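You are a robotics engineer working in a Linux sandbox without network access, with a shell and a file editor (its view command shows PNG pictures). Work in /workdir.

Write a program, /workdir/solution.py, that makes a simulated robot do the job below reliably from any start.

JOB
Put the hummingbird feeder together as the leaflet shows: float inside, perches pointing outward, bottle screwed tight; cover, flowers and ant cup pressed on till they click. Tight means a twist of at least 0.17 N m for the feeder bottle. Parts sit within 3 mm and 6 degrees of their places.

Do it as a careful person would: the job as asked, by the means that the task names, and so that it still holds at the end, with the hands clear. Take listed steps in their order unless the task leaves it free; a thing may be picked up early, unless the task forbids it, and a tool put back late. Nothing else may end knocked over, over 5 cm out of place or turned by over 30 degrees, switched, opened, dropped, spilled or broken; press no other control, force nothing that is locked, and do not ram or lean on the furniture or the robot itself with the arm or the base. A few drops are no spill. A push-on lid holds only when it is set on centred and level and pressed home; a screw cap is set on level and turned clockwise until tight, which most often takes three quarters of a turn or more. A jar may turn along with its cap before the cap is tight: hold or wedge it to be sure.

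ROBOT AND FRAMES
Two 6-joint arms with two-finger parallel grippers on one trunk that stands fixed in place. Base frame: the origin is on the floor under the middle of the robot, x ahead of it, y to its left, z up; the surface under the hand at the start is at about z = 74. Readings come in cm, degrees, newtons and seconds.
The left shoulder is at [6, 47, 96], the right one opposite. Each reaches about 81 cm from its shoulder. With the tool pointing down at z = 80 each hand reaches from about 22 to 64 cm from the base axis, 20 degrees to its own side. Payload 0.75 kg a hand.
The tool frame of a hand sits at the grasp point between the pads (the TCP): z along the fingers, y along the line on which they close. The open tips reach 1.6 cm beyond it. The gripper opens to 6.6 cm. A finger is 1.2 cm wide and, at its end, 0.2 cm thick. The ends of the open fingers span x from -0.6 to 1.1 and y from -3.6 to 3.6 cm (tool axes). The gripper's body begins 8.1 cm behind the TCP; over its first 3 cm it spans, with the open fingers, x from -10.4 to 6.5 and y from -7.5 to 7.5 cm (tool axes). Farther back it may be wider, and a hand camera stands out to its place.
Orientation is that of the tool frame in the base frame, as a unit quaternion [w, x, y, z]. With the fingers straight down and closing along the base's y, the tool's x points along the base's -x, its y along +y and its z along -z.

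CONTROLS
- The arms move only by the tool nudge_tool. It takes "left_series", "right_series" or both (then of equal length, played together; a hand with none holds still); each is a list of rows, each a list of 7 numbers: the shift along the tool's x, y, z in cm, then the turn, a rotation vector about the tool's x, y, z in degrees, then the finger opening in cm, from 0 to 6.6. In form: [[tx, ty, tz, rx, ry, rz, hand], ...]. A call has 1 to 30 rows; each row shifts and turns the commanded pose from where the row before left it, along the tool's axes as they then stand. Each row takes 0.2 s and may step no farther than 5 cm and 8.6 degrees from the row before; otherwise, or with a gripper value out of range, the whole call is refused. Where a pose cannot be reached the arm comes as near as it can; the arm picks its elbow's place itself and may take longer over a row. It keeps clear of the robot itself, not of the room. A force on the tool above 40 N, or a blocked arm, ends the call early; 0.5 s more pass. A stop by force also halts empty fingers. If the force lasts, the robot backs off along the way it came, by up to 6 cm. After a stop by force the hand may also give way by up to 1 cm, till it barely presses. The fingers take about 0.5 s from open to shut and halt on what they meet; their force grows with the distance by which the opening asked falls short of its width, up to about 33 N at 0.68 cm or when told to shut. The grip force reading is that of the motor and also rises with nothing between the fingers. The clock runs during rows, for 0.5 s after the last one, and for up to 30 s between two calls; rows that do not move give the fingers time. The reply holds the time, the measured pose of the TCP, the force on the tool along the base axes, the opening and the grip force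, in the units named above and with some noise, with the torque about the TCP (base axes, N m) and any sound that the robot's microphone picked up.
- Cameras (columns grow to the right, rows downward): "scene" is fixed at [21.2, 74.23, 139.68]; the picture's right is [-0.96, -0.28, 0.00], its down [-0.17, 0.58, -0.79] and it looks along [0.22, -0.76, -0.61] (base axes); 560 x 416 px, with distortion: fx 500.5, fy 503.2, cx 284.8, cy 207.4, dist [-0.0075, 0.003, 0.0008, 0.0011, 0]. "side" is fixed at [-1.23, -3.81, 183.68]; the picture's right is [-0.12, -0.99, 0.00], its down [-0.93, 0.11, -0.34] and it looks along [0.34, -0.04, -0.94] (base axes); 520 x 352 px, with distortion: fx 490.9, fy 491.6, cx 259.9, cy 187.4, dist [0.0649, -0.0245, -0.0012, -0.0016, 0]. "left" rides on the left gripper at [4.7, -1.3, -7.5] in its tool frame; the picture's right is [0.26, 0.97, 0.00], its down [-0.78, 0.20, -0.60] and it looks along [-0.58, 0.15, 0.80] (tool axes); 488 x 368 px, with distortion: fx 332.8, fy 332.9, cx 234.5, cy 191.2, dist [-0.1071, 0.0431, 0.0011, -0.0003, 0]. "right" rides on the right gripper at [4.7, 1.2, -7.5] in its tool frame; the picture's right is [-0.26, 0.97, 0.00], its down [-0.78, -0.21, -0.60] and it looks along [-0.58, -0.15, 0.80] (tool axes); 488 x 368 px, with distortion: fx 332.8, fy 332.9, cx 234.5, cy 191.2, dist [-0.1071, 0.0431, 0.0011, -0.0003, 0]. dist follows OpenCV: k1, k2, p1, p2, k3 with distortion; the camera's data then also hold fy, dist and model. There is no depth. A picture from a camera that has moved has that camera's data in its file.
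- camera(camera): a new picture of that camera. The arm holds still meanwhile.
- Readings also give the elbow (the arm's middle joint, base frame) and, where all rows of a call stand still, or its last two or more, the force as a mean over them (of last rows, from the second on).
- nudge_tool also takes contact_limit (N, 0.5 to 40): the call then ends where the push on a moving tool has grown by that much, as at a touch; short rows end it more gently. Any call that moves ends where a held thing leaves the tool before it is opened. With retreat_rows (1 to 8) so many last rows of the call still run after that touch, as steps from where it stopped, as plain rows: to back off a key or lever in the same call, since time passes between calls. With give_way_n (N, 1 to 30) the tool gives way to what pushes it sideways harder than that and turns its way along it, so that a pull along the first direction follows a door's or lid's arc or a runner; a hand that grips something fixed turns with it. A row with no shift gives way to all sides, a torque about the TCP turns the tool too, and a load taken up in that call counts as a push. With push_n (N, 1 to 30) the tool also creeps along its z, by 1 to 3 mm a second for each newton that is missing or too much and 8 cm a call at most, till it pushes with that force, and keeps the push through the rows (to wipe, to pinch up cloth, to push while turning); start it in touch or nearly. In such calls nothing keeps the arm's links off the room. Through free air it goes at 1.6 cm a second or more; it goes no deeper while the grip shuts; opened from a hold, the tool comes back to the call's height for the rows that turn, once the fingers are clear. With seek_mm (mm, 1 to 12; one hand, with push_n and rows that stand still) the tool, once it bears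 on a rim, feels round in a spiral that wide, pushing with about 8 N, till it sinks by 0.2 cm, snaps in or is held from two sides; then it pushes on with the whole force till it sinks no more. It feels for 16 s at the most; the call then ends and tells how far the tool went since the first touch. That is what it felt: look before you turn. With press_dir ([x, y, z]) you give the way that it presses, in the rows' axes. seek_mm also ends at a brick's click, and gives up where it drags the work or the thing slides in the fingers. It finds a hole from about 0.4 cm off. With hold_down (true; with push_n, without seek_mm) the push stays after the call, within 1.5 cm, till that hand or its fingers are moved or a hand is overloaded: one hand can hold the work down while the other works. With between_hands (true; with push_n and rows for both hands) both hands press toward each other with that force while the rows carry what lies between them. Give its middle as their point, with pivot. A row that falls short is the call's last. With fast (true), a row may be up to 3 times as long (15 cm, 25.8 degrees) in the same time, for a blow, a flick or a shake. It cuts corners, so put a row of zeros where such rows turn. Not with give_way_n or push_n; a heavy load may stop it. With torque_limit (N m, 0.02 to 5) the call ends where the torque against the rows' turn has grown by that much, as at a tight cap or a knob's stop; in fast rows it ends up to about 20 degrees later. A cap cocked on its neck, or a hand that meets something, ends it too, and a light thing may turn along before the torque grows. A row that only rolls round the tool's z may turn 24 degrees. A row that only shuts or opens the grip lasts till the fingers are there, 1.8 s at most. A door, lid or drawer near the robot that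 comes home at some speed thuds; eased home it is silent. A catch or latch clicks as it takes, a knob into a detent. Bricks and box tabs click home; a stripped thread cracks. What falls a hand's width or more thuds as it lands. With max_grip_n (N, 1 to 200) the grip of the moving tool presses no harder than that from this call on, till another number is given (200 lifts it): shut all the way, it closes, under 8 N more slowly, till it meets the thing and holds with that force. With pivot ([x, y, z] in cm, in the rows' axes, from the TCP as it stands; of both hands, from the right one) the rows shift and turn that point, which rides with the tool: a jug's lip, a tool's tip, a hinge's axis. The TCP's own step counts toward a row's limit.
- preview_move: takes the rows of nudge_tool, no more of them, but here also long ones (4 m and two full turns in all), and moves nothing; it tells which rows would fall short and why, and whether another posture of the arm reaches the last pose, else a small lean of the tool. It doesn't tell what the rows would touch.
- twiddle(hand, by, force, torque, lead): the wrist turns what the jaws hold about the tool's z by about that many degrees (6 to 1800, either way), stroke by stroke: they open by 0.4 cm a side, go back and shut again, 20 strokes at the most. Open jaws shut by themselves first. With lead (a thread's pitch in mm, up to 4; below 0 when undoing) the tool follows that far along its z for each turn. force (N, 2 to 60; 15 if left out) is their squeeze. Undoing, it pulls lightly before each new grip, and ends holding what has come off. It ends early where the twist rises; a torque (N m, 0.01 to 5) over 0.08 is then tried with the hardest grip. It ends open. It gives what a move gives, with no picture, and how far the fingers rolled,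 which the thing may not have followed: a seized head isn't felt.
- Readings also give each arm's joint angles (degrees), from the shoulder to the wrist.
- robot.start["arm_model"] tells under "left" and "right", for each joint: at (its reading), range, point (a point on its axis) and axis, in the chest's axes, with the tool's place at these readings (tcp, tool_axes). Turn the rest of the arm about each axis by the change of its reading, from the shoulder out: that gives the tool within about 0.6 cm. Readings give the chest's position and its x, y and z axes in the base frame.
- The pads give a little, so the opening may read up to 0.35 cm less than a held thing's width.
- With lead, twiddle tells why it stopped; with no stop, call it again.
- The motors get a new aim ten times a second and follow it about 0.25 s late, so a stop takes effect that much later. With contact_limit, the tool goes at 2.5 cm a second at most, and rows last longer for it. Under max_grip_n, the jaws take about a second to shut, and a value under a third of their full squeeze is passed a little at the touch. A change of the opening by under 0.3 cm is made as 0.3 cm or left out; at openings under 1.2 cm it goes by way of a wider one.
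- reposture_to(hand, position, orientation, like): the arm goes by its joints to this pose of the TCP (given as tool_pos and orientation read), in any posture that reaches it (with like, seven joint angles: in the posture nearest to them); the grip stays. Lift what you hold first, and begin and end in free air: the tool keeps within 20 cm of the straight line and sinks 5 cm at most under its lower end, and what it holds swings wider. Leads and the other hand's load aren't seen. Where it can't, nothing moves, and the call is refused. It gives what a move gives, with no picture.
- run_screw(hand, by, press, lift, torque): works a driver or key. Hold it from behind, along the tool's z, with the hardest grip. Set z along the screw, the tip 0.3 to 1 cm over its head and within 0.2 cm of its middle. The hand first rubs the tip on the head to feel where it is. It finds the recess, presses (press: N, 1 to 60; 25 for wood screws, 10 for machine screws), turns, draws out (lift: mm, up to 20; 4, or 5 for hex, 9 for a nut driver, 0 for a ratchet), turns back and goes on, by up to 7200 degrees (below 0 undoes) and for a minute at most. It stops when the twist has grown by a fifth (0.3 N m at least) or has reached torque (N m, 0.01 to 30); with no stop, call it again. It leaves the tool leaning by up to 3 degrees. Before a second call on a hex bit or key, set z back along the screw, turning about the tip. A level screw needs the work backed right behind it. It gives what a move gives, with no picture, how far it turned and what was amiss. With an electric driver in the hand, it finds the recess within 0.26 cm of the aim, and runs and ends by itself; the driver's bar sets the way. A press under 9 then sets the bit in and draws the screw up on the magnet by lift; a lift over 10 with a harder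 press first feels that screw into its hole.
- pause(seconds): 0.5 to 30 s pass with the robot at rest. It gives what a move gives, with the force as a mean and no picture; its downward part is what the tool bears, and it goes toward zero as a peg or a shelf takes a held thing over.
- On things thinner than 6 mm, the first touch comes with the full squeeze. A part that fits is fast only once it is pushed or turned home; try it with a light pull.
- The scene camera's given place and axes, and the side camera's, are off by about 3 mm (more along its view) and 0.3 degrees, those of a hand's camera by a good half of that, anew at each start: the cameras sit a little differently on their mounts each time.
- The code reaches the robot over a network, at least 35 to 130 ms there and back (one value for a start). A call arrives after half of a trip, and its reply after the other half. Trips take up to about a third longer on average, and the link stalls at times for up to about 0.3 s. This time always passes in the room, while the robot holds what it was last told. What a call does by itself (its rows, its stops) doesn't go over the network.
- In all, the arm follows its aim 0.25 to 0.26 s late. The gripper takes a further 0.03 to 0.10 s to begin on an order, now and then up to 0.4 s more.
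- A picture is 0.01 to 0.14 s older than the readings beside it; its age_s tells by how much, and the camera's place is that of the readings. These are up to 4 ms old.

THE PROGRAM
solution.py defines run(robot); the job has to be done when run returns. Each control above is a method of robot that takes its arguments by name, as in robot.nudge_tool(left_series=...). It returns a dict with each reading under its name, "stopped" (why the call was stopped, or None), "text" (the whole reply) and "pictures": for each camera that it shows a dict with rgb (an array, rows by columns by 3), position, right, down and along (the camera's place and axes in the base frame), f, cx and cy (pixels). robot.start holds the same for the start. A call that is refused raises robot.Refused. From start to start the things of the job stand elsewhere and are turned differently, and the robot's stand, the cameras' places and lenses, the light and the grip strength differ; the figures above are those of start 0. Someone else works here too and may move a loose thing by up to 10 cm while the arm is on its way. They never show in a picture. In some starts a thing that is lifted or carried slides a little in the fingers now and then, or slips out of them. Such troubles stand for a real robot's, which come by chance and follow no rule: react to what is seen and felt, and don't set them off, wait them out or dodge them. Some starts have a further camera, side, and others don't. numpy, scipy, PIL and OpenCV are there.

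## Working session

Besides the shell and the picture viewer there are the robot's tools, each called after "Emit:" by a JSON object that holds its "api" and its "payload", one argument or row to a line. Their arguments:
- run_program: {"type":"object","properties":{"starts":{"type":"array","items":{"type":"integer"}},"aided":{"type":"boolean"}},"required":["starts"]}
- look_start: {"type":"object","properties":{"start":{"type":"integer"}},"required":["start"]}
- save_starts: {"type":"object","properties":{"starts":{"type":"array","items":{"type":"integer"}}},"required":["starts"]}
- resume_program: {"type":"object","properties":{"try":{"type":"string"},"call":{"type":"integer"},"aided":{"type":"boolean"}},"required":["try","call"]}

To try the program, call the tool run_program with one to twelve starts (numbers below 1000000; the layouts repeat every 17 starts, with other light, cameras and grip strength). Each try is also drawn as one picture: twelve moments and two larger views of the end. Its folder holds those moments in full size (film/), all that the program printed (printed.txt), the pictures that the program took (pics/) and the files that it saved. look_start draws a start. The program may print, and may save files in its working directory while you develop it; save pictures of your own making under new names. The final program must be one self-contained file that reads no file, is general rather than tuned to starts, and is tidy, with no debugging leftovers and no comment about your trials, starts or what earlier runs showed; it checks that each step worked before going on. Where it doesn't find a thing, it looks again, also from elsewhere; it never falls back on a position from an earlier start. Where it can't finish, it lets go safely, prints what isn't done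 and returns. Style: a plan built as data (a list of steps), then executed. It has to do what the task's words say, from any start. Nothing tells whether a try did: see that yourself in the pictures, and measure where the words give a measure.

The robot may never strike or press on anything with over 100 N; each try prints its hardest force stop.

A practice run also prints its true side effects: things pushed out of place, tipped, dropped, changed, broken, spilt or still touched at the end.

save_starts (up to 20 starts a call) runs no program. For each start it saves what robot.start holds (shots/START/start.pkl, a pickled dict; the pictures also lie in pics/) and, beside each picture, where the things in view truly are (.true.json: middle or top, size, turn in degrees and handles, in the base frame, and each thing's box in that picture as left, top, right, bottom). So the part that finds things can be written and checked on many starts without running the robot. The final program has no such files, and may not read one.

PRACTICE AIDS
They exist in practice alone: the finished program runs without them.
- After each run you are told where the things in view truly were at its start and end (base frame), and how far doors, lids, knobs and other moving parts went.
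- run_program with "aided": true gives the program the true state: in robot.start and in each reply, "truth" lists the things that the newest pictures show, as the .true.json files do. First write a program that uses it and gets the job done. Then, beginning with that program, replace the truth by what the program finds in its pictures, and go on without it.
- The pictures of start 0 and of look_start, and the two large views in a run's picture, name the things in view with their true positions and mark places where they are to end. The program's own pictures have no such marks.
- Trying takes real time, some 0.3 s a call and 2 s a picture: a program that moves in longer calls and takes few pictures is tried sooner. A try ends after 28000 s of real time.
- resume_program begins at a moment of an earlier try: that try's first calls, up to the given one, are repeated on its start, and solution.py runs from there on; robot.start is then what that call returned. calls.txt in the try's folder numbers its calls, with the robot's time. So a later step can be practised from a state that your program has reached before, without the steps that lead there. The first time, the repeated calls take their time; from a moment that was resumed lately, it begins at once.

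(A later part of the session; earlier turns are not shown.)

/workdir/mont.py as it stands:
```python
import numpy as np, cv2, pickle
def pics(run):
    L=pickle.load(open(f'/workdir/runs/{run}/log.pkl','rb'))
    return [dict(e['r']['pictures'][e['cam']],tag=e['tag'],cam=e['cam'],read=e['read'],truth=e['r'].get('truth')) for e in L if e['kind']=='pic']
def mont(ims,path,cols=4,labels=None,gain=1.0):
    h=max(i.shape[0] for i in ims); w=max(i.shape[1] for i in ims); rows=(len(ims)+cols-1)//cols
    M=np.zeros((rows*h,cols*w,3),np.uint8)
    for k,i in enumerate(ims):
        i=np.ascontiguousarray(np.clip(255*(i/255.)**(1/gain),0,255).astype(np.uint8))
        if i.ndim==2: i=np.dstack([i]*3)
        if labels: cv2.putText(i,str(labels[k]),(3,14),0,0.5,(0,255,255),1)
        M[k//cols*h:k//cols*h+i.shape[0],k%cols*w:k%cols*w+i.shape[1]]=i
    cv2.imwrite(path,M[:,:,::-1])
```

```bash
cd /workdir; cat src/90_assembly.py; cat dev.py; cat ov.py; cat state.py
```

```text
# ---------------------------------------------------------------- the assembly

@dataclass(eq=False)
class Joint:
    """How a kind of part is put on.

    It may sit in any of the `seats`, which are given on the base or on the cover, in any of `spins` turns;
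    it goes `depth` deep and is pressed with `force` newtons at the most.
    """
    kind: Kind
    seats: np.ndarray
    spins: int
    depth: float
    force: float
    clicks: bool = False
    on_cover: bool = False


FLOAT_ON_PIN = Joint(FLOAT, shift([0.4 * Z]), 24, 2.2, 0)
COVER_ON_BASE = Joint(COVER, shift([2.02 * Z]), 4, 0.65, 32, clicks=True)
FLOWER_IN_COVER = Joint(FLOWER, about_z(4) @ shift([4.3, 0, 0.15]), 20, 0.92, 27, clicks=True, on_cover=True)
PERCH_IN_LUG = Joint(PERCH, about_z(4) @ shift([7.5, 0, 2.57]), 1, 1.52, 8)
BOTTLE_IN_NECK = Joint(BOTTLE, shift([3.95 * Z]), 24, 1.07, 5)
CUP_ON_STUD = Joint(CUP, shift([14.86 * Z]), 24, 1.0, 32, clicks=True)

THREAD_TURN = 900
THREAD_PITCH = 0.3
TIGHT = 0.17
WRIST_FRICTION = 0.05


class Assembler(Handler):
    """The steps of the leaflet. Each can be begun again after a mishap."""

    def __init__(self, robot):
        super().__init__(robot)
        self.cover_seat, self.screwed = None, 0

    def mounted(self, kind):
        return [thing for thing in self.all_of(kind) if thing.holder is self.feeder]

    def loose(self, kind):
        return [thing for thing in self.all_of(kind) if thing.holder is None]

    def nearest_arm(self, thing):
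        return min(self.arms, key=lambda arm: distance_from(arm, thing.centre) + 0.2 * norm(origin(arm.pose) - thing.centre))

    def update(self, kind):
        """Looks for all things that are not where they were, and sweeps the table if no part of this kind is known."""
        for thing in [thing for thing in self.things if thing.lost]:
            self.inspect(self.nearest_arm(thing), thing)
        if not self.loose(kind):
            aside = self.random.uniform(0, 8)
            self.discover(kind, [view for arm in self.arms for view in self.sweep(arm, aside)])
        if not self.loose(kind):
            raise Trouble(f'no {kind.name} is to be seen')

    def mount(self, joint, count=1):
        """Puts on parts of a kind until `count` of them sit."""
        kind = joint.kind
        for _ in range(8):
            if len(self.mounted(kind)) >= count:
                return
            self.update(kind)
            seats = self.cover_seat @ joint.seats if joint.on_cover else joint.seats
            seats = [seat for seat in seats if all(norm(origin(seat) - origin(part.place)) > 1 for part in self.mounted(kind))]
            goals = (self.feeder.pose @ np.array(seats)[:, None] @ about_z(joint.spins)).reshape(-1, 4, 4)
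            move = self.next_move(self.loose(kind), goals, joint.depth + 2.3)
            seat = inv(self.feeder.pose) @ move.goal
            if not self.pick(move):
                continue
            if move.rest is not None:
                self.lay_down(move)
                continue
            self.insert(move, seat, joint)
            if not joint.clicks and not self.confirm(move.arm, move.thing):
                raise Trouble(f'the {kind.name} does not sit in its place')
        if len(self.mounted(kind)) < count:
            raise Trouble(f'the {kind.name} could not be taken')

    def confirm(self, arm, thing):
        """Whether pictures show a part in its seat; if not, it counts as loose and lost."""
        postures = []
        for attempt in range(3):
            if attempt:
                points = np.vstack([marks_of(thing), apply(self.feeder.pose, FEEDER_MARKS)])
                postures.append(self.viewpoint(arm, points, (20, 28), postures))
                self.go(arm, postures[-1])
            view = self.photograph(arm)
            self.locate(self.feeder, [view])
            if self.sits(view, thing) > 0.55:
                return True
        thing.give_to(None)
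        thing.lost = True
        return False

    def close_base(self):
        """Presses the cover on; from then on base and cover are one thing."""
        feeder = self.feeder
        if self.cover_seat is None:
            self.mount(COVER_ON_BASE)
            self.things = [thing for thing in self.things if thing.holder is not feeder]
            self.cover_seat = COVER_ON_BASE.seats[0]
            feeder.kind = covered_base(self.cover_seat)
        arm = self.nearest_arm(feeder)
        self.use(arm)
        self.go(arm, self.viewpoint(arm, apply(feeder.pose, FEEDER_MARKS), (20, 25), slant=30))
        view = self.photograph(arm)
        for _ in range(3):
            if not self.locate(feeder, [view]):
                self.inspect(arm, feeder)
                raise Trouble('the feeder has moved')
            cover = fit([self.sight(view, feeder)], COVER, feeder.pose @ self.cover_seat, np.r_[SEATED[:3], 0.01, 0.01, 3], (4, 3, 2))
            self.cover_seat = COVER_ON_BASE.seats[0] @ turn(Z, rotvec(inv(feeder.pose) @ cover.pose)[2])
            feeder.kind = covered_base(self.cover_seat)

    def bring_within_reach(self, *kinds):
        """Moves the feeder by its neck if the parts that are still to come are then easier to put on."""
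        for _ in range(4):
            self.update(kinds[0])
            move = self.better_site([thing for kind in kinds for thing in self.loose(kind)])
            if move.cost > -1:
                return
            if self.pick(move):
                self.lay_down(move)
                self.inspect(move.arm, self.feeder)
                return

    def tighten_bottle(self):
        """Screws the bottle in from above while pressing down, which keeps the feeder from turning along."""
        self.mount(BOTTLE_IN_NECK)
        feeder, bottle = self.feeder, self.mounted(BOTTLE)[0]
        grasps_from_above = shift(10.2 * Z) @ about_z(72) @ DOWN
        arm = min(self.arms, key=lambda arm: distance_from(arm, feeder.centre))
        self.use(arm)
        arm.opening, arm.gap, arm.tip = OPEN, OPEN, np.zeros(3)

        def grasp():
            tools = bottle.pose @ grasps_from_above
            return tools[np.nan_to_num(np.abs(arm.solve(tools)[:, 5] + 158), nan=999).argmin()]

        self.go(arm, self.side_step(arm, shift(HOVER * Z) @ grasp(), apply(feeder.pose, FEEDER_MARKS)))
        if not self.locate(feeder, [self.photograph(arm)]):
            self.inspect(arm, feeder)
        self.go_to(arm, shift(HOVER * Z) @ grasp())
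        twist = 0
        while twist < TIGHT + 0.07 and self.screwed < 1.6 * THREAD_TURN:
            arm.follow([arm.solve(grasp())]) if twist else arm.slide(grasp())
            arm.settle(grasp(), 0.1)
            turned, twist = self.stroke(arm)
            self.screwed += turned
            bottle.place = shift(-THREAD_PITCH * min(self.screwed, THREAD_TURN) / 360 * Z) @ BOTTLE_IN_NECK.seats[0]
        arm.slide(arm.pose @ shift(-HOVER * Z))
        feeder.lost = True
        if twist < TIGHT + 0.03 or self.screwed < 0.7 * THREAD_TURN:
            raise Trouble(f'the bottle has a twist of {twist:.2f} N m after {self.screwed:.0f} degrees')

    @staticmethod
    def stroke(arm):
        """One turn of the wrist with the bottle; returns how far it went and the twist that it ended with."""
        def press():
            for force in (6, 12, 15, 18):
                if arm.force[2] < 16:
                    arm.lean(arm.pose, force)

        arm.grip(0)
        start, twist = arm.q[5], 0.01
        try:
            if abs(arm.gap - 5.1) > 0.4:
                raise Trouble('the fingers missed the bottle')
            press()
            if arm.send(np.tile([0, 0, 0, 0, 0, 12], (int((135 - start) / 12), 1)), torque_limit=0.12)['stopped']:
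                arm.aim = arm.q - arm.play(arm.q)[0]
                press()
                while twist < TIGHT + 0.07 and arm.q[5] < 160:
                    arm.insist([[0, 0, 0, 0, 0, 4]])
                    twist = np.mean([arm.torque[2], arm.send(np.zeros((1, 6))) and arm.torque[2]]) - WRIST_FRICTION
            arm.lean(arm.pose, 0)
        finally:
            arm.grip(OPEN)
        return arm.q[5] - start, max(twist, 0.01)

    def check_feeder(self):
        """Looks whether the perches and the cup are still in place, and puts back what is not."""
        for joint in (PERCH_IN_LUG, CUP_ON_STUD):
            for part in self.mounted(joint.kind):
                arm = self.nearest_arm(self.feeder)
                self.use(arm)
                self.confirm(arm, part)
            self.mount(joint, joint.kind.count)

    def withdraw(self):
        for arm in self.arms:
            self.park(arm)


@dataclass
class Step:
    name: str
    action: callable
    arguments: tuple = ()


PLAN = [
    Step('find the parts', Assembler.survey),
    Step('set the float on its pin', Assembler.mount, (FLOAT_ON_PIN,)),
    Step('press the cover on', Assembler.close_base),
    Step('stand the feeder where the flowers reach it', Assembler.bring_within_reach, (FLOWER, PERCH, BOTTLE, CUP)),
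    *(Step(f'press flower {count} on', Assembler.mount, (FLOWER_IN_COVER, count)) for count in (1, 2, 3, 4)),
    Step('stand the feeder where the other parts reach it', Assembler.bring_within_reach, (PERCH, BOTTLE, CUP)),
    *(Step(f'set perch {count} in, pointing outward', Assembler.mount, (PERCH_IN_LUG, count)) for count in (1, 2, 3, 4)),
    Step('set the bottle into the neck', Assembler.mount, (BOTTLE_IN_NECK,)),
    Step('screw the bottle tight', Assembler.tighten_bottle),
    Step('press the ant cup on', Assembler.mount, (CUP_ON_STUD,)),
    Step('check the feeder', Assembler.check_feeder),
    Step('take the hands away', Assembler.withdraw),
]
ATTEMPTS = 6


def succeeds(robot, action, *arguments):
    try:
        action(*arguments)
        return True
    except (Trouble, robot.Refused) as trouble:
        print(f'  {trouble}')
        return False


def carry_out(robot, assembler, step):
    for _ in range(ATTEMPTS):
        if succeeds(robot, step.action, assembler, *step.arguments):
            return True
        any(succeeds(robot, assembler.recover) for _ in range(3))
    return False


def run(robot):
    assembler = Assembler(robot)
    for index, step in enumerate(PLAN):
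        if not carry_out(robot, assembler, step):
            succeeds(robot, assembler.withdraw)
            print('Not done:', '; '.join(step.name for step in PLAN[index:]))
            return
    print('The feeder is assembled.')
"""development helpers: logging proxy, truth"""
import pickle, time, sys, os, json, numpy as np
import cv2; cv2.setNumThreads(1)
np.set_printoptions(precision=2,suppress=True,linewidth=200)
class Proxy:
    def __init__(s,robot):
        s.robot=robot; s.start=robot.start; s.Refused=robot.Refused; s.n=0; s.log=[]; s.truth=robot.start.get('truth'); s.clock=robot.start.get('clock',0); s.tag=''
        s.f=open('calls.pkl','wb'); s.t=open('log.txt','w'); s.last=robot.start
    def note(s,*a):
        print(f'[{s.n} t={s.clock:.0f} cpu={time.process_time():.0f}]',*a,file=s.t,flush=True)
    def __getattr__(s,name):
        f=getattr(s.robot,name)
        def call(**k):
            r=f(**k); s.n+=1; s.clock=r.get('clock',s.clock)
            if 'truth' in r and r['truth'] and name=='camera': s.truth=r['truth']
            if 'left_tool_pos' in r: s.last=r
            q={a:b for a,b in r.items() if a!='pictures'}
            q['pictures']={c:{a:b for a,b in p.items() if a!='rgb'} for c,p in r.get('pictures',{}).items()}
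            pickle.dump((s.n,name,k,q,s.tag),s.f); s.f.flush(); return r
        return call
def load(run):
    out=[]; f=open(f'/workdir/runs/{run}/calls.pkl','rb')
    while True:
        try: out.append(pickle.load(f))
        except EOFError: return out
NAMES={'feeder base':'base','feeder float':'float','feeder cover':'cover','feeder flower':'flower','feeder perch':'perch','feeder bottle':'bottle','ant cup':'ant cup'}
def truth_pose(F,t):
    kind={k.name:k for k in F.PARTS}[NAMES[t['name']]]
    R=F.turn(F.Z,t['yaw'])@F.turn(F.Y,t['tilt']); c={'perch':[1.4,0,-.85],'bottle':[0,0,6.35],'ant cup':[0,0,1.9]}.get(kind.name,kind.looks.centre)
    return kind,F.shift(t['centre'])@R@F.shift(-np.array(c,float))
import sys,cv2,numpy as np
from mont import mont
run=sys.argv[1]; ns=sys.argv[2].split(','); cols=int(sys.argv[3]) if len(sys.argv)>3 else 3; k=float(sys.argv[4]) if len(sys.argv)>4 else 1
ims=[cv2.resize(cv2.imread(f'runs/{run}/ov/{int(n):03d}.png')[...,::-1],None,fx=k,fy=k,interpolation=cv2.INTER_AREA if k<1 else cv2.INTER_CUBIC) for n in ns]
mont(ims,'view/a.png',cols,ns)
"""pickling the workshop for resume"""
import pickle, numpy as np
def table(F): return {('k',i):k for i,k in enumerate(F.PARTS+F.BLOCKS)}
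def save(F,S,path,extra=None):
    T={id(k):n for n,k in table(F).items()}; rb=S.arms[0].robot
    class P(pickle.Pickler):
        def persistent_id(s,o): return 'robot' if o is rb else T.get(id(o))
    P(open(path,'wb')).dump((S.__dict__,extra))
def restore(F,cls,robot,path):
    T=table(F)
    class U(pickle.Unpickler):
        def persistent_load(s,n): return robot if n=='robot' else T[n]
    S=cls.__new__(cls); d,extra=U(open(path,'rb')).load(); S.__dict__.update(d); return S,extra
```

```bash
cd /workdir; cat build.sh; ./build.sh; python -c "import feeder; print('ok')"
```

```text
#!/bin/sh
cd /workdir; python - <<'P'
import glob
open('feeder.py','w').write('\n\n\n'.join(open(f).read().strip('\n') for f in sorted(glob.glob('src/*.py')))+'\n')
P
python -c "import feeder" && wc -l feeder.py
1858 feeder.py
ok
```

Emit:
{"api": "run_program", "payload": {
  "starts": [6,13]
}}

```text
start 6: the program ran to its end; ended at 625 s after 457 calls; force stops 2, the hardest at 44 N; side effects: none; picture: runs/016_start6/film.png
truly, at the start (base frame, cm): feeder base middle [35.4, -2.6, 75.3], turned -44.0 degrees; feeder float middle [28.2, 24.0, 74.9], turned -13.0 degrees; feeder perch middle [57.5, -25.1, 74.5], turned 6.0 degrees; feeder perch middle [33.6, -45.9, 74.5], turned -98.0 degrees; feeder perch middle [26.7, -18.7, 74.5], turned 174.0 degrees; feeder perch middle [25.7, -40.5, 74.5], turned -120.0 degrees; feeder cover middle [34.7, 36.8, 75.5], turned -164.0 degrees; feeder flower middle [46.2, 37.9, 75.2], turned 45.0 degrees; feeder flower middle [37.6, 14.0, 75.2], turned -71.0 degrees; feeder flower middle [51.7, 11.7, 75.2], turned -112.0 degrees; feeder flower middle [51.8, 3.9, 75.2], turned 110.0 degrees; feeder bottle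 middle [62.3, -37.2, 76.6], turned -41.0 degrees; ant cup middle [63.9, -27.1, 75.9], turned -175.0 degrees; perch block middle [33.5, -28.0, 74.9], turned -90.0 degrees; bottle block middle [47.5, -21.0, 74.9], turned -90.0 degrees; flower block middle [48.5, 24.0, 74.8], turned -90.0 degrees
truly, at the end (base frame, cm): feeder base middle [32.1, -3.2, 75.3], turned 151.0 degrees; feeder float middle [32.2, -3.2, 75.3], turned 36.0 degrees; feeder perch middle [57.5, -25.1, 74.5], turned 6.0 degrees; feeder perch middle [42.2, -63.4, 74.5], turned -149.0 degrees; feeder perch middle [52.2, -55.3, 74.5], turned 31.0 degrees; feeder perch middle [25.7, -40.5, 74.5], turned -120.0 degrees; feeder cover middle [32.1, -3.2, 77.5], turned 151.0 degrees; feeder flower middle [28.3, -1.0, 77.5], turned 151.0 degrees; feeder flower middle [30.0, -6.9, 77.5], turned 169.0 degrees; feeder flower middle [35.9, -5.3, 77.5], turned -119.0 degrees; feeder flower middle [34.3, 0.6, 77.5], turned 61.0 degrees; feeder bottle middle [62.3, -37.2, 76.6], turned -41.0 degrees; ant cup middle [63.9, -27.1, 75.9], turned -175.0 degrees; perch block middle [33.5, -28.0, 74.9], turned -90.0 degrees
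FAILED set perch 1 in, pointing outward

start 13: the program ran to its end; ended at 1075 s after 937 calls; force stops 0; side effects: none; picture: runs/016_start13/film.png
truly, at the start (base frame, cm): feeder base middle [29.9, 0.7, 75.3], turned 114.0 degrees; feeder float middle [45.3, 10.7, 74.9], turned -96.0 degrees; feeder perch middle [40.7, -38.8, 74.5], turned 24.0 degrees; feeder perch middle [22.5, -24.1, 74.5], turned -88.0 degrees; feeder perch middle [23.0, -36.9, 74.5], turned 3.0 degrees; feeder perch middle [43.7, -30.2, 74.5], turned 171.0 degrees; feeder cover middle [32.9, 24.1, 75.5], turned 172.0 degrees; feeder flower middle [27.1, 45.8, 75.2], turned -110.0 degrees; feeder flower middle [21.9, 21.3, 75.2], turned 124.0 degrees; feeder flower middle [41.2, 41.8, 75.2], turned 88.0 degrees; feeder flower middle [46.1, 5.0, 75.2], turned 46.0 degrees; feeder bottle middle [46.4, -4.7, 76.6], turned -152.0 degrees; ant cup middle [62.2, -26.1, 75.9], turned 89.0 degrees; flower block middle [43.5, 29.0, 74.8], turned -90.0 degrees; bottle block middle [42.5, -16.0, 74.9], turned -90.0 degrees; perch block middle [28.5, -23.0, 74.9], turned -90.0 degrees
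truly, at the end (base frame, cm): feeder base middle [31.2, 2.7, 75.3], turned 121.0 degrees; feeder float middle [31.2, 2.6, 75.3], turned -63.0 degrees; feeder perch middle [23.6, -1.9, 75.8], turned -149.0 degrees; feeder perch middle [35.8, -4.9, 75.8], turned -58.0 degrees; feeder perch middle [38.8, 7.3, 75.8], turned 31.0 degrees; feeder perch middle [26.6, 10.3, 75.8], turned 121.0 degrees; feeder cover middle [31.2, 2.7, 77.6], turned -22.0 degrees; feeder flower middle [32.8, 6.7, 77.6], turned 86.0 degrees; feeder flower middle [29.7, -1.3, 77.6], turned 33.0 degrees; feeder flower middle [35.3, 1.0, 77.6], turned -58.0 degrees; feeder flower middle [27.3, 4.3, 77.6], turned 15.0 degrees; feeder bottle middle [31.2, 2.7, 83.6], turned -63.0 degrees; ant cup middle [62.2, -26.1, 75.9], turned 89.0 degrees; flower block middle [43.5, 29.0, 74.8], turned -90.0 degrees; perch block middle [28.5, -23.0, 74.9], turned -90.0 degrees
FAILED screw the bottle tight
```

```bash
cd /workdir; cut -c1-260 runs/016_start6/log.txt
```

```text
[0 t=0 cpu=0] STEP 0 find the parts
[69 t=115 cpu=9] found [('bas', 36.0, -3.0), ('cov', 36.0, 37.0), ('bot', 62.0, -37.0), ('ant', 65.0, -28.0), ('flo', 47.0, 38.0), ('flo', 53.0, 12.0), ('flo', 53.0, 4.0), ('flo', 39.0, 14.0), ('per', 26.0, -41.0), ('per', 34.0, -46.0), ('per', 58.0, -26.0), (
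[69 t=115 cpu=9] STEP 1 set the float on its pin
[69 t=115 cpu=10] MOVE next_move 0.6 float left w 1.45 tilts 7 7 from [29.22 23.82 74.9 ] up [-0.  0.  1.] to [36.23 -2.77 74.39] 
[71 t=127 cpu=10] locate float True [ 0.    0.05  0.09  0.22 -0.18 -0.06] score 0.98 share 1.00 pts 150
[74 t=129 cpu=10] locate float True [-0.01  0.    0.05  0.44  0.26 -0.02] score 0.93 share 0.99 pts 295
[76 t=132 cpu=10] grip left 1.42 [-0.7  1.   1.8] 30.6
[78 t=133 cpu=10] measure_held float True [-0.08  0.05  0.07  0.52 -0.09 -0.88] share 0.87 pts 100
[81 t=141 cpu=11] measure_held float True [ 0.04 -0.02  0.01  1.18  0.49  0.28] share 0.97 pts 113
[81 t=141 cpu=11] locate base True [-0.04 -0.04 -0.06 -0.17 -0.02 -0.21] score 0.95 share 0.92 pts 205
[84 t=144 cpu=11] measure_held float True [ 0.02 -0.01 -0.02 -0.12 -0.03 -0.47] share 0.97 pts 112
[84 t=144 cpu=11] locate base True [ 0.   -0.04 -0.02 -0.04 -0.04  0.17] score 0.97 share 0.96 pts 162
[95 t=155 cpu=11] SINK 0.15 snapped False 0:0.08,0.05,2.39/1 0:0.12,-0.03,2.26/1 0:0.14,-0.03,2.23/0 1:0.14,-0.04,2.09/0 1:0.14,-0.04,1.89/0 1:0.17,-0.06,1.74/2 1:0.07,0.02,1.38/1 1:-0.00,0.15,0.74/1 1:0.00,0.14,0.18/1 1:0.16,-0.05,0.15/8 0:0.19,-0.14,0.16/1
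[98 t=158 cpu=11] locate base True [ 0.13 -0.02 -0.02  0.05 -0.04  0.2 ] score 0.97 share 0.96 pts 165
[98 t=158 cpu=11] sits float 0.96 [ 0.  0.  0. -0. -0.  0.] share 0.97 pts 139
[98 t=158 cpu=11] STEP 2 press the cover on
[98 t=158 cpu=12] MOVE next_move 0.1 cover left w 3.9 tilts 7 8 from [35.76 36.64 75.58] up [ 0.01 -0.    1.  ] to [36.32 -2.86 75.92] 
[101 t=168 cpu=12] locate cover True [0.06 0.02 0.18 0.52 0.03 0.01] score 0.99 share 1.00 pts 260
[104 t=170 cpu=12] locate cover True [-0.   -0.02 -0.08 -0.27  0.16 -0.11] score 0.99 share 0.99 pts 471
[106 t=173 cpu=12] grip left 3.8 [ 0.7 -1.5  4.9] 31.0
[108 t=175 cpu=12] measure_held cover True [ 0.09 -0.11 -0.04 -0.15 -0.06  0.11] share 0.86 pts 186
[110 t=180 cpu=13] measure_held cover True [ 0.07 -0.04  0.03  0.02 -0.38 -0.08] share 0.92 pts 144
[110 t=180 cpu=13] locate base False [ 0.    0.    0.1  -0.01  0.03 -0.  ] score 0.98 share 1.00 pts 8
[112 t=186 cpu=13] locate base True [ 0.06  0.09 -0.03  0.01 -0.01  0.48] score 0.92 share 0.85 pts 106
[114 t=192 cpu=13] measure_held cover True [-0.02  0.02 -0.   -0.04  0.04  0.12] share 0.83 pts 129
[114 t=192 cpu=13] locate base False [ 0.    0.    0.03 -0.01  0.01 -0.  ] score 0.97 share 1.00 pts 13
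[116 t=195 cpu=13] locate base True [-0.01 -0.03 -0.08  0.05 -0.01 -0.43] score 0.94 share 0.90 pts 123
[118 t=199 cpu=13] measure_held cover True [ 0.01  0.    0.04  0.37 -0.07  0.19] share 0.83 pts 143
[118 t=199 cpu=14] locate base False [ 0.    0.    0.08 -0.05  0.01  0.  ] score 0.89 share 0.79 pts 11
[120 t=202 cpu=14] locate base True [-0.07  0.02 -0.05  0.03 -0.01 -0.13] score 0.97 share 0.94 pts 111
[122 t=204 cpu=14] measure_held cover True [-0.01  0.01 -0.01 -0.09  0.2  -0.08] share 0.83 pts 143
[122 t=204 cpu=14] locate base True [-0.06  0.03 -0.   -0.02  0.01  0.3 ] score 0.97 share 0.96 pts 85
[125 t=207 cpu=14] measure_held cover True [ 0.02  0.01 -0.   -0.16  0.3   0.53] share 1.00 pts 130
[125 t=207 cpu=14] locate base False [ 0.    0.    0.06 -0.02 -0.01  0.  ] score 0.90 share 1.00 pts 4
[138 t=220 cpu=14] SINK 0.01 snapped True 0:0.08,-0.05,0.51/-0 0:0.05,0.01,0.26/1 0:0.10,-0.11,0.18/4 0:0.13,-0.15,0.16/4 1:0.12,-0.14,0.16/6 5:0.12,-0.13,0.15/8 8:0.13,-0.15,0.13/12 12:0.12,-0.15,0.10/17 15:0.15,-0.10,0.01/19 0:0.13,-0.12,-0.01/7
[142 t=225 cpu=14] locate feeder True [ 0.13 -0.22  0.03  0.07 -0.06 -0.43] score 0.91 share 0.85 pts 365
[142 t=225 cpu=14] locate feeder True [-0.   -0.    0.01 -0.02  0.03  0.02] score 0.92 share 0.86 pts 367
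[142 t=225 cpu=15] locate feeder True [ 0.01  0.   -0.01  0.03 -0.03 -0.  ] score 0.91 share 0.85 pts 364
[142 t=225 cpu=15] STEP 3 stand the feeder where the flowers reach it
[142 t=225 cpu=17] MOVE better_site -4.2 feeder right w 3.9 tilts 0 0 from [36.37 -2.96 76.54] up [0. 0. 1.] to [31.4 -0.6 74. ] 
[145 t=239 cpu=17] locate feeder True [ 0.05  0.01  0.08  0.11  0.19 -0.08] score 0.93 share 0.88 pts 455
[148 t=241 cpu=17] locate feeder True [ 0.01 -0.02  0.   -0.05  0.03 -0.06] score 0.91 share 0.83 pts 718
[150 t=244 cpu=17] grip right 3.79 [-1.9 -2.9  2.9] 31.1
[152 t=245 cpu=17] measure_held feeder True [-0.03  0.01  0.02  0.59  0.74  0.47] share 0.79 pts 247
[154 t=250 cpu=17] measure_held feeder True [ 0.01 -0.03 -0.03  0.61  0.45 -0.53] share 0.73 pts 234
[159 t=257 cpu=18] locate feeder True [ 0.21  0.04  0.06  0.03  0.19 -0.01] score 0.92 share 0.86 pts 391
[159 t=257 cpu=18] STEP 4 press flower 1 on
[159 t=257 cpu=20] MOVE next_move 0.1 flower left w 2.48 tilts 0 0 from [38.65 13.82 75.23] up [0. 0. 1.] to [29.43 -4.26 76.23] 
[162 t=271 cpu=21] locate flower True [-0.04 -0.02 -0.12  0.53 -0.71 -0.49] score 0.96 share 0.96 pts 91
[165 t=273 cpu=21] locate flower True [ 0.02  0.04 -0.07  0.79 -0.7   0.13] score 0.96 share 0.95 pts 192
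[167 t=276 cpu=21] grip left 2.32 [-0.6  1.   2.5] 31.0
[169 t=277 cpu=21] measure_held flower True [-0.09  0.02  0.05 -0.44  0.76 -0.23] share 0.95 pts 84
[172 t=285 cpu=21] measure_held flower True [ 0.1  -0.13  0.25 -0.04  0.57  0.04] share 0.95 pts 82
[172 t=285 cpu=21] locate feeder True [-0.12 -0.11 -0.02  0.09 -0.18  0.19] score 0.91 share 0.86 pts 313
[175 t=287 cpu=21] measure_held flower True [-0.01 -0.02  0.01 -0.02 -0.24  0.42] share 0.98 pts 84
[175 t=287 cpu=21] locate feeder True [-0.01 -0.01 -0.01 -0.04 -0.02 -0.01] score 0.92 share 0.87 pts 320
[184 t=296 cpu=21] SINK 0.04 snapped True 0:-0.15,0.13,0.96/2 0:-0.14,0.13,0.95/6 3:-0.09,0.16,0.22/1 3:-0.06,0.09,0.15/8 3:-0.05,0.05,0.15/11 7:-0.01,-0.04,0.13/14 10:-0.02,-0.05,0.04/19 0:-0.03,-0.06,0.04/5
[186 t=299 cpu=21] STEP 5 press flower 2 on
[186 t=299 cpu=22] MOVE next_move 1.8 flower left w 2.48 tilts 23 22 from [52.72  3.59 75.23] up [-0. -0.  1.] to [33.66  3.02 76.2 ] 
[188 t=305 cpu=22] locate flower True [-0.01  0.09 -0.13 -0.03 -0.5   1.82] score 0.95 share 0.95 pts 96
[191 t=307 cpu=22] locate flower True [ 0.03 -0.02 -0.03  0.02 -0.21 -0.01] score 0.93 share 0.91 pts 191
[193 t=310 cpu=22] grip left 2.32 [-2.   1.8  1.3] 31.1
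[195 t=311 cpu=22] measure_held flower True [ 0.04 -0.05 -0.02 -0.42 -0.29  0.45] share 0.80 pts 71
[197 t=314 cpu=23] measure_held flower True [ 0.07  0.14  0.12 -0.34 -0.3  -1.6 ] share 0.80 pts 66
[197 t=314 cpu=23] locate feeder True [ 0.17  0.2  -0.05  0.12 -0.13 -0.43] score 0.92 share 0.85 pts 240
[200 t=316 cpu=23] measure_held flower True [-0.03 -0.01  0.06  0.81  1.07  1.67] share 0.62 pts 54
[200 t=316 cpu=23] locate feeder True [-0.04  0.01  0.02  0.02  0.02 -0.11] score 0.90 share 0.86 pts 201
[211 t=327 cpu=23] SINK 0.01 snapped True 0:-0.03,0.08,0.81/-0 0:0.11,0.09,0.58/2 0:-0.03,0.17,0.22/1 0:0.09,0.07,0.13/5 0:0.20,-0.12,0.12/4 1:0.15,-0.08,0.11/6 5:0.14,-0.08,0.10/10 8:0.18,-0.05,0.01/14 0:0.16,-0.06,-0.00/7
[213 t=330 cpu=23] STEP 6 press flower 3 on
[213 t=330 cpu=24] MOVE next_move 0.4 flower left w 2.48 tilts 7 7 from [52.72 11.61 75.23] up [0. 0. 1.] to [35.3  -2.69 76.17] 
[215 t=333 cpu=24] locate flower True [-0.03  0.01 -0.09 -0.12 -0.1   0.94] score 0.97 share 0.97 pts 92
[218 t=336 cpu=24] locate flower True [ 0.   -0.01 -0.07  0.    0.14  0.27] score 0.94 share 0.92 pts 193
[220 t=338 cpu=24] grip left 2.32 [-0.9  0.4  0.7] 31.1
[222 t=339 cpu=24] measure_held flower True [ 0.13  0.    0.07 -0.36 -0.25 -0.09] share 0.86 pts 74
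[224 t=342 cpu=24] measure_held flower True [ 0.02  0.01  0.05 -0.27 -0.14  0.53] share 0.87 pts 76
[224 t=342 cpu=24] locate feeder True [ 0.07 -0.   -0.07 -0.07  0.12 -0.56] score 0.97 share 0.95 pts 185
[227 t=344 cpu=24] measure_held flower True [-0.01  0.03 -0.    0.98 -0.18 -0.08] share 0.69 pts 59
[227 t=344 cpu=24] locate feeder True [-0.04  0.08  0.09 -0.4  -0.12  0.27] score 0.87 share 0.76 pts 89
[249 t=365 cpu=25] SINK -0.15 snapped True 0:0.05,-0.16,1.23/0 1:0.03,-0.06,1.21/1 3:0.01,-0.01,1.08/1 3:-0.04,0.10,0.79/0 3:0.07,-0.08,0.73/0 3:-0.03,0.03,0.63/2 3:0.03,-0.06,0.52/1 3:0.04,-0.08,0.39/1 3:-0.01,0.03,0.19/1 3:-0.04,0.07,-0.04/3 3:0.02,-0.05,-0.
[251 t=368 cpu=25] STEP 7 press flower 4 on
[251 t=368 cpu=25] MOVE next_move 0.1 flower left w 2.48 tilts 0 0 from [47.23 37.69 75.23] up [-0.  0.  1.] to [27.97  1.84 76.18] 
[253 t=373 cpu=25] locate flower True [ 0.07 -0.01 -0.11  0.42 -0.35  0.92] score 0.98 share 0.99 pts 94
[256 t=375 cpu=25] locate flower True [-0.02 -0.01  0.01  0.12  0.27 -0.27] score 0.94 share 0.91 pts 185
[258 t=377 cpu=25] grip left 2.32 [ 0.3 -0.7  4.6] 30.5
[260 t=379 cpu=25] measure_held flower True [ 0.19 -0.01  0.13  2.5  -2.11 -1.1 ] share 0.85 pts 94
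[262 t=384 cpu=26] measure_held flower True [-0.13  0.04  0.18 -0.19  0.6   0.47] share 0.82 pts 89
[262 t=384 cpu=26] locate feeder True [-0.02 -0.03 -0.01  0.35  0.07  0.28] score 0.90 share 0.83 pts 207
[265 t=386 cpu=26] measure_held flower True [ 0.05 -0.    0.05  0.35 -0.54 -0.59] share 0.74 pts 81
[265 t=386 cpu=26] locate feeder True [-0.    0.   -0.    0.01 -0.1  -0.05] score 0.88 share 0.79 pts 262
[276 t=397 cpu=26] SINK 0.18 snapped True 0:0.02,0.04,1.18/2 0:-0.03,0.09,0.96/1 0:-0.03,0.05,0.93/4 1:-0.07,0.09,0.53/1 1:-0.10,0.07,0.33/4 1:-0.06,0.01,0.30/8 5:0.04,-0.08,0.29/11 8:0.05,-0.07,0.25/14 12:0.05,-0.09,0.18/18 0:0.03,-0.10,0.17/7
[278 t=399 cpu=26] STEP 8 stand the feeder where the other parts reach it
[278 t=399 cpu=26] MOVE better_site inf
[278 t=399 cpu=26] STEP 9 set perch 1 in, pointing outward
[278 t=399 cpu=27] MOVE next_move 2.4 perch right w 1.3 tilts 13 25 from [ 27.4  -18.82  74.54] up [-0.62  0.    0.79] to [25.16  3.37 76.58] 
[281 t=410 cpu=27] locate perch True [ 0.02 -0.09 -0.06 -0.03 -0.48 -0.1 ] score 0.86 share 0.84 pts 128
[284 t=412 cpu=27] locate perch True [ 0.01 -0.01 -0.02  0.16 -0.79  0.28] score 0.88 share 0.88 pts 259
[286 t=414 cpu=27] grip right 1.3 [-0.7 -1.6  1. ] 31.3
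[288 t=416 cpu=27] measure_held perch True [0.09 0.02 0.09 0.88 4.76 0.19] share 0.90 pts 143
[290 t=419 cpu=27] measure_held perch True [ 0.01  0.   -0.08  1.92  1.7  -0.05] share 0.91 pts 144
[290 t=419 cpu=27] locate feeder True [ 0.19 -0.23  0.08 -0.05  0.17 -0.08] score 0.93 share 0.95 pts 169
[293 t=422 cpu=27] measure_held perch True [-0.02 -0.01 -0.06  0.36  0.32  0.13] share 0.62 pts 99
[293 t=422 cpu=27] locate feeder False [ 0.    0.   -0.1  -0.05 -0.01  0.  ] score 0.95 share 0.92 pts 36
[302 t=430 cpu=28] SINK 1.40 snapped False 0:-0.03,-0.04,1.44/3 1:-0.02,-0.02,1.43/6 5:-0.01,0.06,1.40/10 0:-0.15,-0.27,0.72/-0
[305 t=433 cpu=28] measure_held perch True [-0.03 -0.   -0.1   0.94  0.62  0.05] share 0.59 pts 93
[305 t=433 cpu=28] locate feeder False [ 0.  0.  0.  0.  0. -0.] score 0.47 share 0.00 pts 0
[307 t=436 cpu=28] locate feeder True [ 1.28 -2.8   0.01  0.03 -0.07  1.97] score 0.78 share 0.67 pts 142
[309 t=440 cpu=28] measure_held perch True [ 0.04  0.02  0.24  0.67  2.13 -1.07] share 0.77 pts 124
[309 t=440 cpu=28] locate feeder True [-0.09  0.02  0.08  0.03  0.08  0.07] score 0.86 share 0.83 pts 150
[312 t=442 cpu=28] measure_held perch True [ 0.02  0.01 -0.01 -0.07 -2.65  0.66] share 0.88 pts 141
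[312 t=442 cpu=28] locate feeder False [ 0.    0.   -0.09 -0.05 -0.01  0.  ] score 0.85 share 0.74 pts 29
[319 t=449 cpu=28] SINK 1.54 snapped False 0:0.08,0.17,1.55/2 0:0.08,0.19,1.54/5 3:0.07,0.20,1.54/9 0:0.07,0.20,1.54/5
[322 t=452 cpu=29] measure_held perch True [-0.04  0.    0.04  0.8   1.61 -0.7 ] share 0.65 pts 106
[322 t=452 cpu=29] locate feeder True [-0.03 -0.02  0.09 -0.01  0.02  0.06] score 0.93 share 0.94 pts 133
[325 t=455 cpu=29] measure_held perch True [ 0.03 -0.02 -0.09  0.46 -0.8   0.64] share 0.90 pts 145
[325 t=455 cpu=29] locate feeder False [ 0.    0.   -0.09  0.01 -0.02  0.  ] score 0.94 share 0.90 pts 27
[330 t=460 cpu=29] SINK 1.50 snapped False 0:0.07,0.11,1.87/-0 0:0.05,0.05,1.55/1 0:0.08,0.12,1.50/4 1:0.12,0.27,1.50/14 0:0.17,0.35,1.47/5
[333 t=463 cpu=29] measure_held perch True [ 0.01  0.03  0.02  0.54 -0.09 -0.02] share 0.86 pts 137
[333 t=463 cpu=29] locate feeder True [ 0.04  0.09  0.14  0.04 -0.02 -0.88] score 0.83 share 0.79 pts 169
[336 t=466 cpu=29] measure_held perch True [-0.02 -0.01 -0.01 -0.06 -0.77 -0.15] share 0.90 pts 146
[336 t=466 cpu=29] locate feeder False [ 0.    0.   -0.14 -0.04  0.02  0.  ] score 0.89 share 0.81 pts 22
[342 t=472 cpu=29] SINK 1.51 snapped False 0:-0.01,0.14,1.84/1 0:-0.10,-0.05,1.54/2 0:-0.08,-0.01,1.51/6 3:-0.04,0.14,1.51/8 0:-0.05,0.16,1.51/2
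[345 t=474 cpu=30] measure_held perch True [ 0.03 -0.01  0.06  1.4   1.89 -0.12] share 0.85 pts 137
[345 t=474 cpu=30] locate feeder True [ 0.01  0.01  0.13 -0.06  0.   -0.1 ] score 0.87 share 0.82 pts 168
[348 t=477 cpu=30] measure_held perch True [-0.01  0.01 -0.01 -0.33 -1.19  0.38] share 0.85 pts 136
[348 t=477 cpu=30] locate feeder False [ 0.    0.   -0.13  0.06 -0.   -0.  ] score 0.97 share 0.97 pts 31
[355 t=484 cpu=30] SINK 1.59 snapped False 0:0.01,0.04,1.61/3 0:0.00,0.06,1.60/6 3:0.00,0.11,1.59/9 0:0.00,0.11,1.60/7
[358 t=487 cpu=30] measure_held perch True [-0.03  0.01 -0.01  1.09  1.14 -0.53] share 0.79 pts 130
[358 t=487 cpu=30] locate feeder True [-0.05 -0.01  0.11  0.01  0.02  0.4 ] score 0.85 share 0.82 pts 178
[361 t=490 cpu=30] measure_held perch True [ 0.05  0.   -0.05  0.29 -0.67  0.17] share 0.87 pts 141
[361 t=490 cpu=30] locate feeder False [ 0.    0.   -0.11 -0.01 -0.02  0.  ] score 0.95 share 0.93 pts 25
[370 t=499 cpu=30] SINK 1.51 snapped False 0:0.05,0.02,1.75/0 0:0.10,0.14,1.65/-0 0:0.11,0.16,1.63/1 1:0.02,0.17,1.53/4 1:0.00,0.18,1.52/6 5:-0.02,0.19,1.51/8 0:-0.03,0.20,1.51/4
[371 t=500 cpu=30] PRINT   the perch does not go home
[372 t=501 cpu=30] grip right 1.28 [ 1.4  0.4 -1.6] 31.4
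[375 t=508 cpu=31] measure_held perch True [-0.01 -0.01 -0.01  0.29  0.47  0.12] share 0.88 pts 146
[380 t=513 cpu=31] locate perch True [-0.3  -0.09  0.01 -0.08  0.35  1.3 ] score 0.83 share 0.83 pts 106
[382 t=515 cpu=31] locate perch True [ 0.04 -0.02 -0.06 -0.38  0.13 -0.09] score 0.80 share 0.77 pts 218
[382 t=515 cpu=32] MOVE next_move 1.8 perch right w 1.3 tilts 23 15 from [ 33.92 -46.15  74.54] up [-0.62 -0.    0.79] to [36.62  3.19 76.57] 
[384 t=521 cpu=32] locate perch True [-0.05 -0.08 -0.03 -0.22 -0.36 -0.2 ] score 0.90 share 0.89 pts 130
[387 t=523 cpu=32] locate perch True [ 0.03 -0.01  0.   -0.11 -0.08 -0.24] score 0.89 share 0.86 pts 261
[389 t=525 cpu=32] grip right 1.3 [ 0.7 -1.   3.5] 31.2
[391 t=527 cpu=32] measure_held perch True [-0.06  0.    0.02 -0.35 -0.78 -0.07] share 1.00 pts 37
[393 t=533 cpu=32] measure_held perch True [ 0.04 -0.02  0.    0.41  0.57  0.23] share 1.00 pts 38
[393 t=533 cpu=32] locate feeder True [ 0.14 -0.05  0.1   0.04  0.02  0.19] score 0.92 share 0.92 pts 91
[396 t=535 cpu=33] measure_held perch False [ 0.  0.  0. -0.  0.  0.] share 0.30 pts 11
[396 t=535 cpu=33] PRINT   the perch is not between the fingers as it should be
[397 t=536 cpu=33] grip right 1.3 [ 0.1  0.9 -0.5] 31.0
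[401 t=545 cpu=33] measure_held perch True [ 0.01  0.01 -0.01  0.64 -0.07 -0.58] share 0.95 pts 37
[406 t=550 cpu=33] locate perch True [ 0.03  0.05  0.04  0.22 -0.52  0.45] score 0.80 share 0.74 pts 100
[408 t=552 cpu=34] locate perch True [ 0.   -0.02  0.1   0.18  0.1  -0.1 ] score 0.75 share 0.61 pts 161
[408 t=552 cpu=35] MOVE next_move 1.8 perch right w 1.3 tilts 22 15 from [ 51.94 -55.93  74.5 ] up [-0.61 -0.    0.79] to [36.74  3.15 76.67] 
[409 t=555 cpu=35]   send right 9 {} gap 2.59 F [-2.7, 1.6, -0.5] T [-0.01, -0.08, -0.01] {'stopped': 'stopped in row 9 (right hand): the force on the tool passed its limit at 44 N (the readings are from after the stop); the commanded pose is now the measured 
[409 t=555 cpu=35] PRINT   the right arm was stopped: stopped in row 9 (right hand): the force on the tool passed its limit at 44 N (the readings are from after the stop); the commanded pose is now the measured one
[409 t=555 cpu=35] MOVE next_move 1.8 perch right w 1.3 tilts 22 15 from [ 51.94 -55.93  74.5 ] up [-0.61 -0.    0.79] to [36.74  3.15 76.67] 
[410 t=558 cpu=35]   send right 7 {} gap 2.59 F [-1.1, 1.4, 0.6] T [-0.22, -0.02, -0.07] {'stopped': 'stopped in row 6 (right hand): the force on the tool passed its limit at 40 N (the readings are from after the stop); the commanded pose is now the measured o
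[410 t=558 cpu=35] PRINT   the right arm was stopped: stopped in row 6 (right hand): the force on the tool passed its limit at 40 N (the readings are from after the stop); the commanded pose is now the measured one
[410 t=558 cpu=36] MOVE next_move 1.8 perch right w 1.3 tilts 22 15 from [ 51.94 -55.93  74.5 ] up [-0.61 -0.    0.79] to [36.74  3.15 76.67] 
[411 t=560 cpu=36]   send right 7 {} gap 2.59 F [-0.4, -0.6, 0.7] T [-0.06, -0.03, 0.02] {'stops so far': '2, the hardest at 44 N'}
[412 t=560 cpu=36] locate perch True [-0.14  0.02  0.03  0.27 -0.85 -0.16] score 0.86 share 0.84 pts 118
[413 t=561 cpu=36]   send right 1 {} gap 2.59 F [0.6, 0.8, 0.5] T [0.05, 0.09, 0.05] {'stops so far': '2, the hardest at 44 N'}
[414 t=562 cpu=36]   send right 3 {} gap 2.59 F [-1.8, 1.7, 0.6] T [-0.01, 0.07, 0.07] {'stops so far': '2, the hardest at 44 N'}
[415 t=562 cpu=36] locate perch True [ 0.    0.    0.02 -0.04 -0.09 -0.04] score 0.87 share 0.83 pts 250
[416 t=564 cpu=36]   send right 3 {} gap 2.59 F [-1.6, 1.1, 0.2] T [0.01, 0.04, 0.02] {'stops so far': '2, the hardest at 44 N'}
[417 t=565 cpu=36]   send right 1 {} gap 1.3 F [-1.8, 0.6, 0.2] T [0.05, 0.08, 0.03] {'stops so far': '2, the hardest at 44 N'}
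[417 t=565 cpu=36] grip right 1.3 [-1.8  0.6  0.2] 30.5
[418 t=566 cpu=36]   send right 4 {} gap 1.3 F [1.5, 0.6, -1.0] T [-0.02, -0.06, -0.06] {'stops so far': '2, the hardest at 44 N'}
[419 t=566 cpu=36] measure_held perch True [ 0.04  0.06  0.02  0.08  0.26 -0.07] share 0.88 pts 38
[420 t=573 cpu=37]   send right 28 {} gap 1.3 F [0.2, 0.3, 0.5] T [-0.06, 0.02, 0.02] {'stops so far': '2, the hardest at 44 N'}
[421 t=573 cpu=37] measure_held perch True [-0.01  0.    0.04  0.53  0.18  0.84] share 0.95 pts 40
[421 t=573 cpu=37] locate feeder True [-0.01  0.04 -0.05 -0.06  0.01 -0.14] score 0.96 share 0.97 pts 97
[422 t=574 cpu=37]   send right 1 {} gap 1.3 F [-1.4, -4.0, 0.0] T [-0.08, 0.05, 0.0] {'stops so far': '2, the hardest at 44 N'}
[423 t=575 cpu=37]   send right 2 {} gap 1.3 F [-0.2, -0.4, -0.2] T [-0.01, 0.03, -0.01] {'stops so far': '2, the hardest at 44 N'}
[424 t=575 cpu=37] measure_held perch False [ 0.  0.  0. -0.  0.  0.] share 0.40 pts 17
[424 t=575 cpu=37] PRINT   the perch is not between the fingers as it should be
[425 t=576 cpu=37]   send right 1 {} gap 1.3 F [0.4, 0.2, 0.3] T [-0.03, 0.05, 0.03] {'stops so far': '2, the hardest at 44 N'}
[425 t=576 cpu=37] grip right 1.3 [0.4 0.2 0.3] 30.9
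[426 t=577 cpu=37]   send right 3 {} gap 1.3 F [0.2, -0.4, -1.7] T [0.01, 0.02, 0.03] {'stops so far': '2, the hardest at 44 N'}
[427 t=584 cpu=37]   send right 28 {} gap 1.3 F [-0.4, -0.5, 1.4] T [-0.01, 0.09, 0.03] {'stops so far': '2, the hardest at 44 N'}
[428 t=584 cpu=37] measure_held perch True [-0.01  0.03 -0.02  0.55  0.75 -0.47] share 0.95 pts 40
[429 t=585 cpu=37]   send right 3 {} gap 1.28 F [1.2, -0.6, 0.9] T [-0.03, 0.02, 0.06] {'stops so far': '2, the hardest at 44 N'}
[430 t=586 cpu=37]   send right 1 {} gap 2.58 F [0.6, 0.2, 1.5] T [-0.04, -0.02, 0.0] {'stops so far': '2, the hardest at 44 N'}
[431 t=588 cpu=37]   send right 5 {} gap 2.58 F [2.5, -0.4, -2.4] T [-0.02, -0.06, -0.02] {'stops so far': '2, the hardest at 44 N'}
[432 t=589 cpu=37]   send right 4 {} gap 2.58 F [0.3, -0.2, -1.0] T [0.01, 0.07, 0.02] {'stops so far': '2, the hardest at 44 N'}
[433 t=589 cpu=38] locate perch True [ 0.18 -0.13  0.01  0.07  0.36 -0.41] score 0.78 share 0.63 pts 94
[434 t=592 cpu=38]   send right 8 {} gap 2.58 F [-4.8, 1.2, 0.0] T [0.02, -0.03, 0.0] {'stops so far': '2, the hardest at 44 N'}
[435 t=592 cpu=38] locate perch True [ 0.02 -0.    0.01 -0.14 -0.35  0.27] score 0.80 share 0.69 pts 203
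[435 t=592 cpu=38] MOVE next_move 1.8 perch right w 1.3 tilts 23 15 from [ 52.4  -55.93  74.56] up [-0.61  0.    0.79] to [36.75  3.18 76.61] 
[436 t=595 cpu=38]   send right 10 {} gap 2.58 F [3.5, -1.5, -2.0] T [0.0, 0.06, 0.01] {'stops so far': '2, the hardest at 44 N'}
[437 t=595 cpu=38] locate perch True [-0.01  0.06 -0.    0.33 -0.53 -0.11] score 0.88 share 0.87 pts 128
[438 t=596 cpu=38]   send right 1 {} gap 2.58 F [0.4, -0.1, 1.6] T [0.05, 0.02, 0.04] {'stops so far': '2, the hardest at 44 N'}
[439 t=597 cpu=39]   send right 3 {} gap 2.58 F [-2.7, 0.2, 0.5] T [0.04, 0.08, 0.04] {'stops so far': '2, the hardest at 44 N'}
[440 t=597 cpu=39] locate perch True [ 0.   -0.01  0.02 -0.22  0.07  0.05] score 0.86 share 0.82 pts 251
[441 t=598 cpu=39]   send right 3 {} gap 2.58 F [-2.4, 1.0, 0.8] T [0.01, 0.05, 0.01] {'stops so far': '2, the hardest at 44 N'}
[442 t=600 cpu=39]   send right 1 {} gap 1.3 F [-0.6, 0.7, 0.9] T [0.03, 0.08, 0.05] {'stops so far': '2, the hardest at 44 N'}
[442 t=600 cpu=39] grip right 1.3 [-0.6  0.7  0.9] 31.1
[443 t=601 cpu=39]   send right 4 {} gap 1.3 F [1.1, -0.5, -1.8] T [0.02, 0.01, 0.02] {'stops so far': '2, the hardest at 44 N'}
[444 t=601 cpu=39] measure_held perch True [ 0.08 -0.05  0.03 -0.76 -0.14 -0.66] share 0.92 pts 35
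[445 t=608 cpu=39]   send right 28 {} gap 1.3 F [0.1, 0.7, 1.2] T [-0.07, -0.01, 0.03] {'stops so far': '2, the hardest at 44 N'}
[446 t=608 cpu=39] measure_held perch True [ 0.02 -0.    0.01  0.36  0.32  0.94] share 1.00 pts 39
[446 t=608 cpu=39] locate feeder True [-0.    0.02  0.01 -0.   -0.03 -0.21] score 0.95 share 0.93 pts 88
[447 t=609 cpu=39]   send right 2 {} gap 1.3 F [-1.0, -3.8, 1.2] T [0.01, 0.03, -0.06] {'stops so far': '2, the hardest at 44 N'}
[448 t=610 cpu=39]   send right 2 {} gap 1.3 F [-0.7, -1.8, 0.7] T [-0.04, 0.07, 0.0] {'stops so far': '2, the hardest at 44 N'}
[449 t=610 cpu=39] measure_held perch False [ 0.  0.  0. -0.  0.  0.] share 0.32 pts 12
[449 t=610 cpu=39] PRINT   the perch is not between the fingers as it should be
[450 t=611 cpu=39]   send right 1 {} gap 1.3 F [1.0, -2.7, 0.9] T [-0.02, 0.08, -0.05] {'stops so far': '2, the hardest at 44 N'}
[450 t=611 cpu=39] grip right 1.3 [ 1.  -2.7  0.9] 31.4
[451 t=612 cpu=39]   send right 3 {} gap 1.3 F [0.3, -0.4, -1.5] T [0.05, -0.04, 0.01] {'stops so far': '2, the hardest at 44 N'}
[452 t=618 cpu=40]   send right 23 {} gap 1.3 F [-2.9, 0.0, 1.2] T [0.02, 0.05, -0.02] {'stops so far': '2, the hardest at 44 N'}
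[453 t=618 cpu=40] measure_held perch True [ 0.06 -0.02 -0.02 -0.24 -0.34 -0.53] share 0.90 pts 36
[454 t=619 cpu=40]   send right 4 {} gap 1.3 F [-0.7, 0.1, 0.1] T [0.03, 0.05, -0.04] {'stops so far': '2, the hardest at 44 N'}
[455 t=620 cpu=40]   send right 1 {} gap 2.59 F [-2.6, 0.3, 1.2] T [0.02, -0.05, -0.03] {'stops so far': '2, the hardest at 44 N'}
[456 t=622 cpu=40]   send right 5 {} gap 2.59 F [-0.3, -0.2, -2.1] T [-0.03, -0.06, 0.04] {'stops so far': '2, the hardest at 44 N'}
[456 t=622 cpu=40] FAILED
[457 t=625 cpu=40]   send right 14 {} gap 2.59 F [2.6, -0.1, 1.4] T [-0.03, 0.03, -0.02] {'stops so far': '2, the hardest at 44 N'}
```

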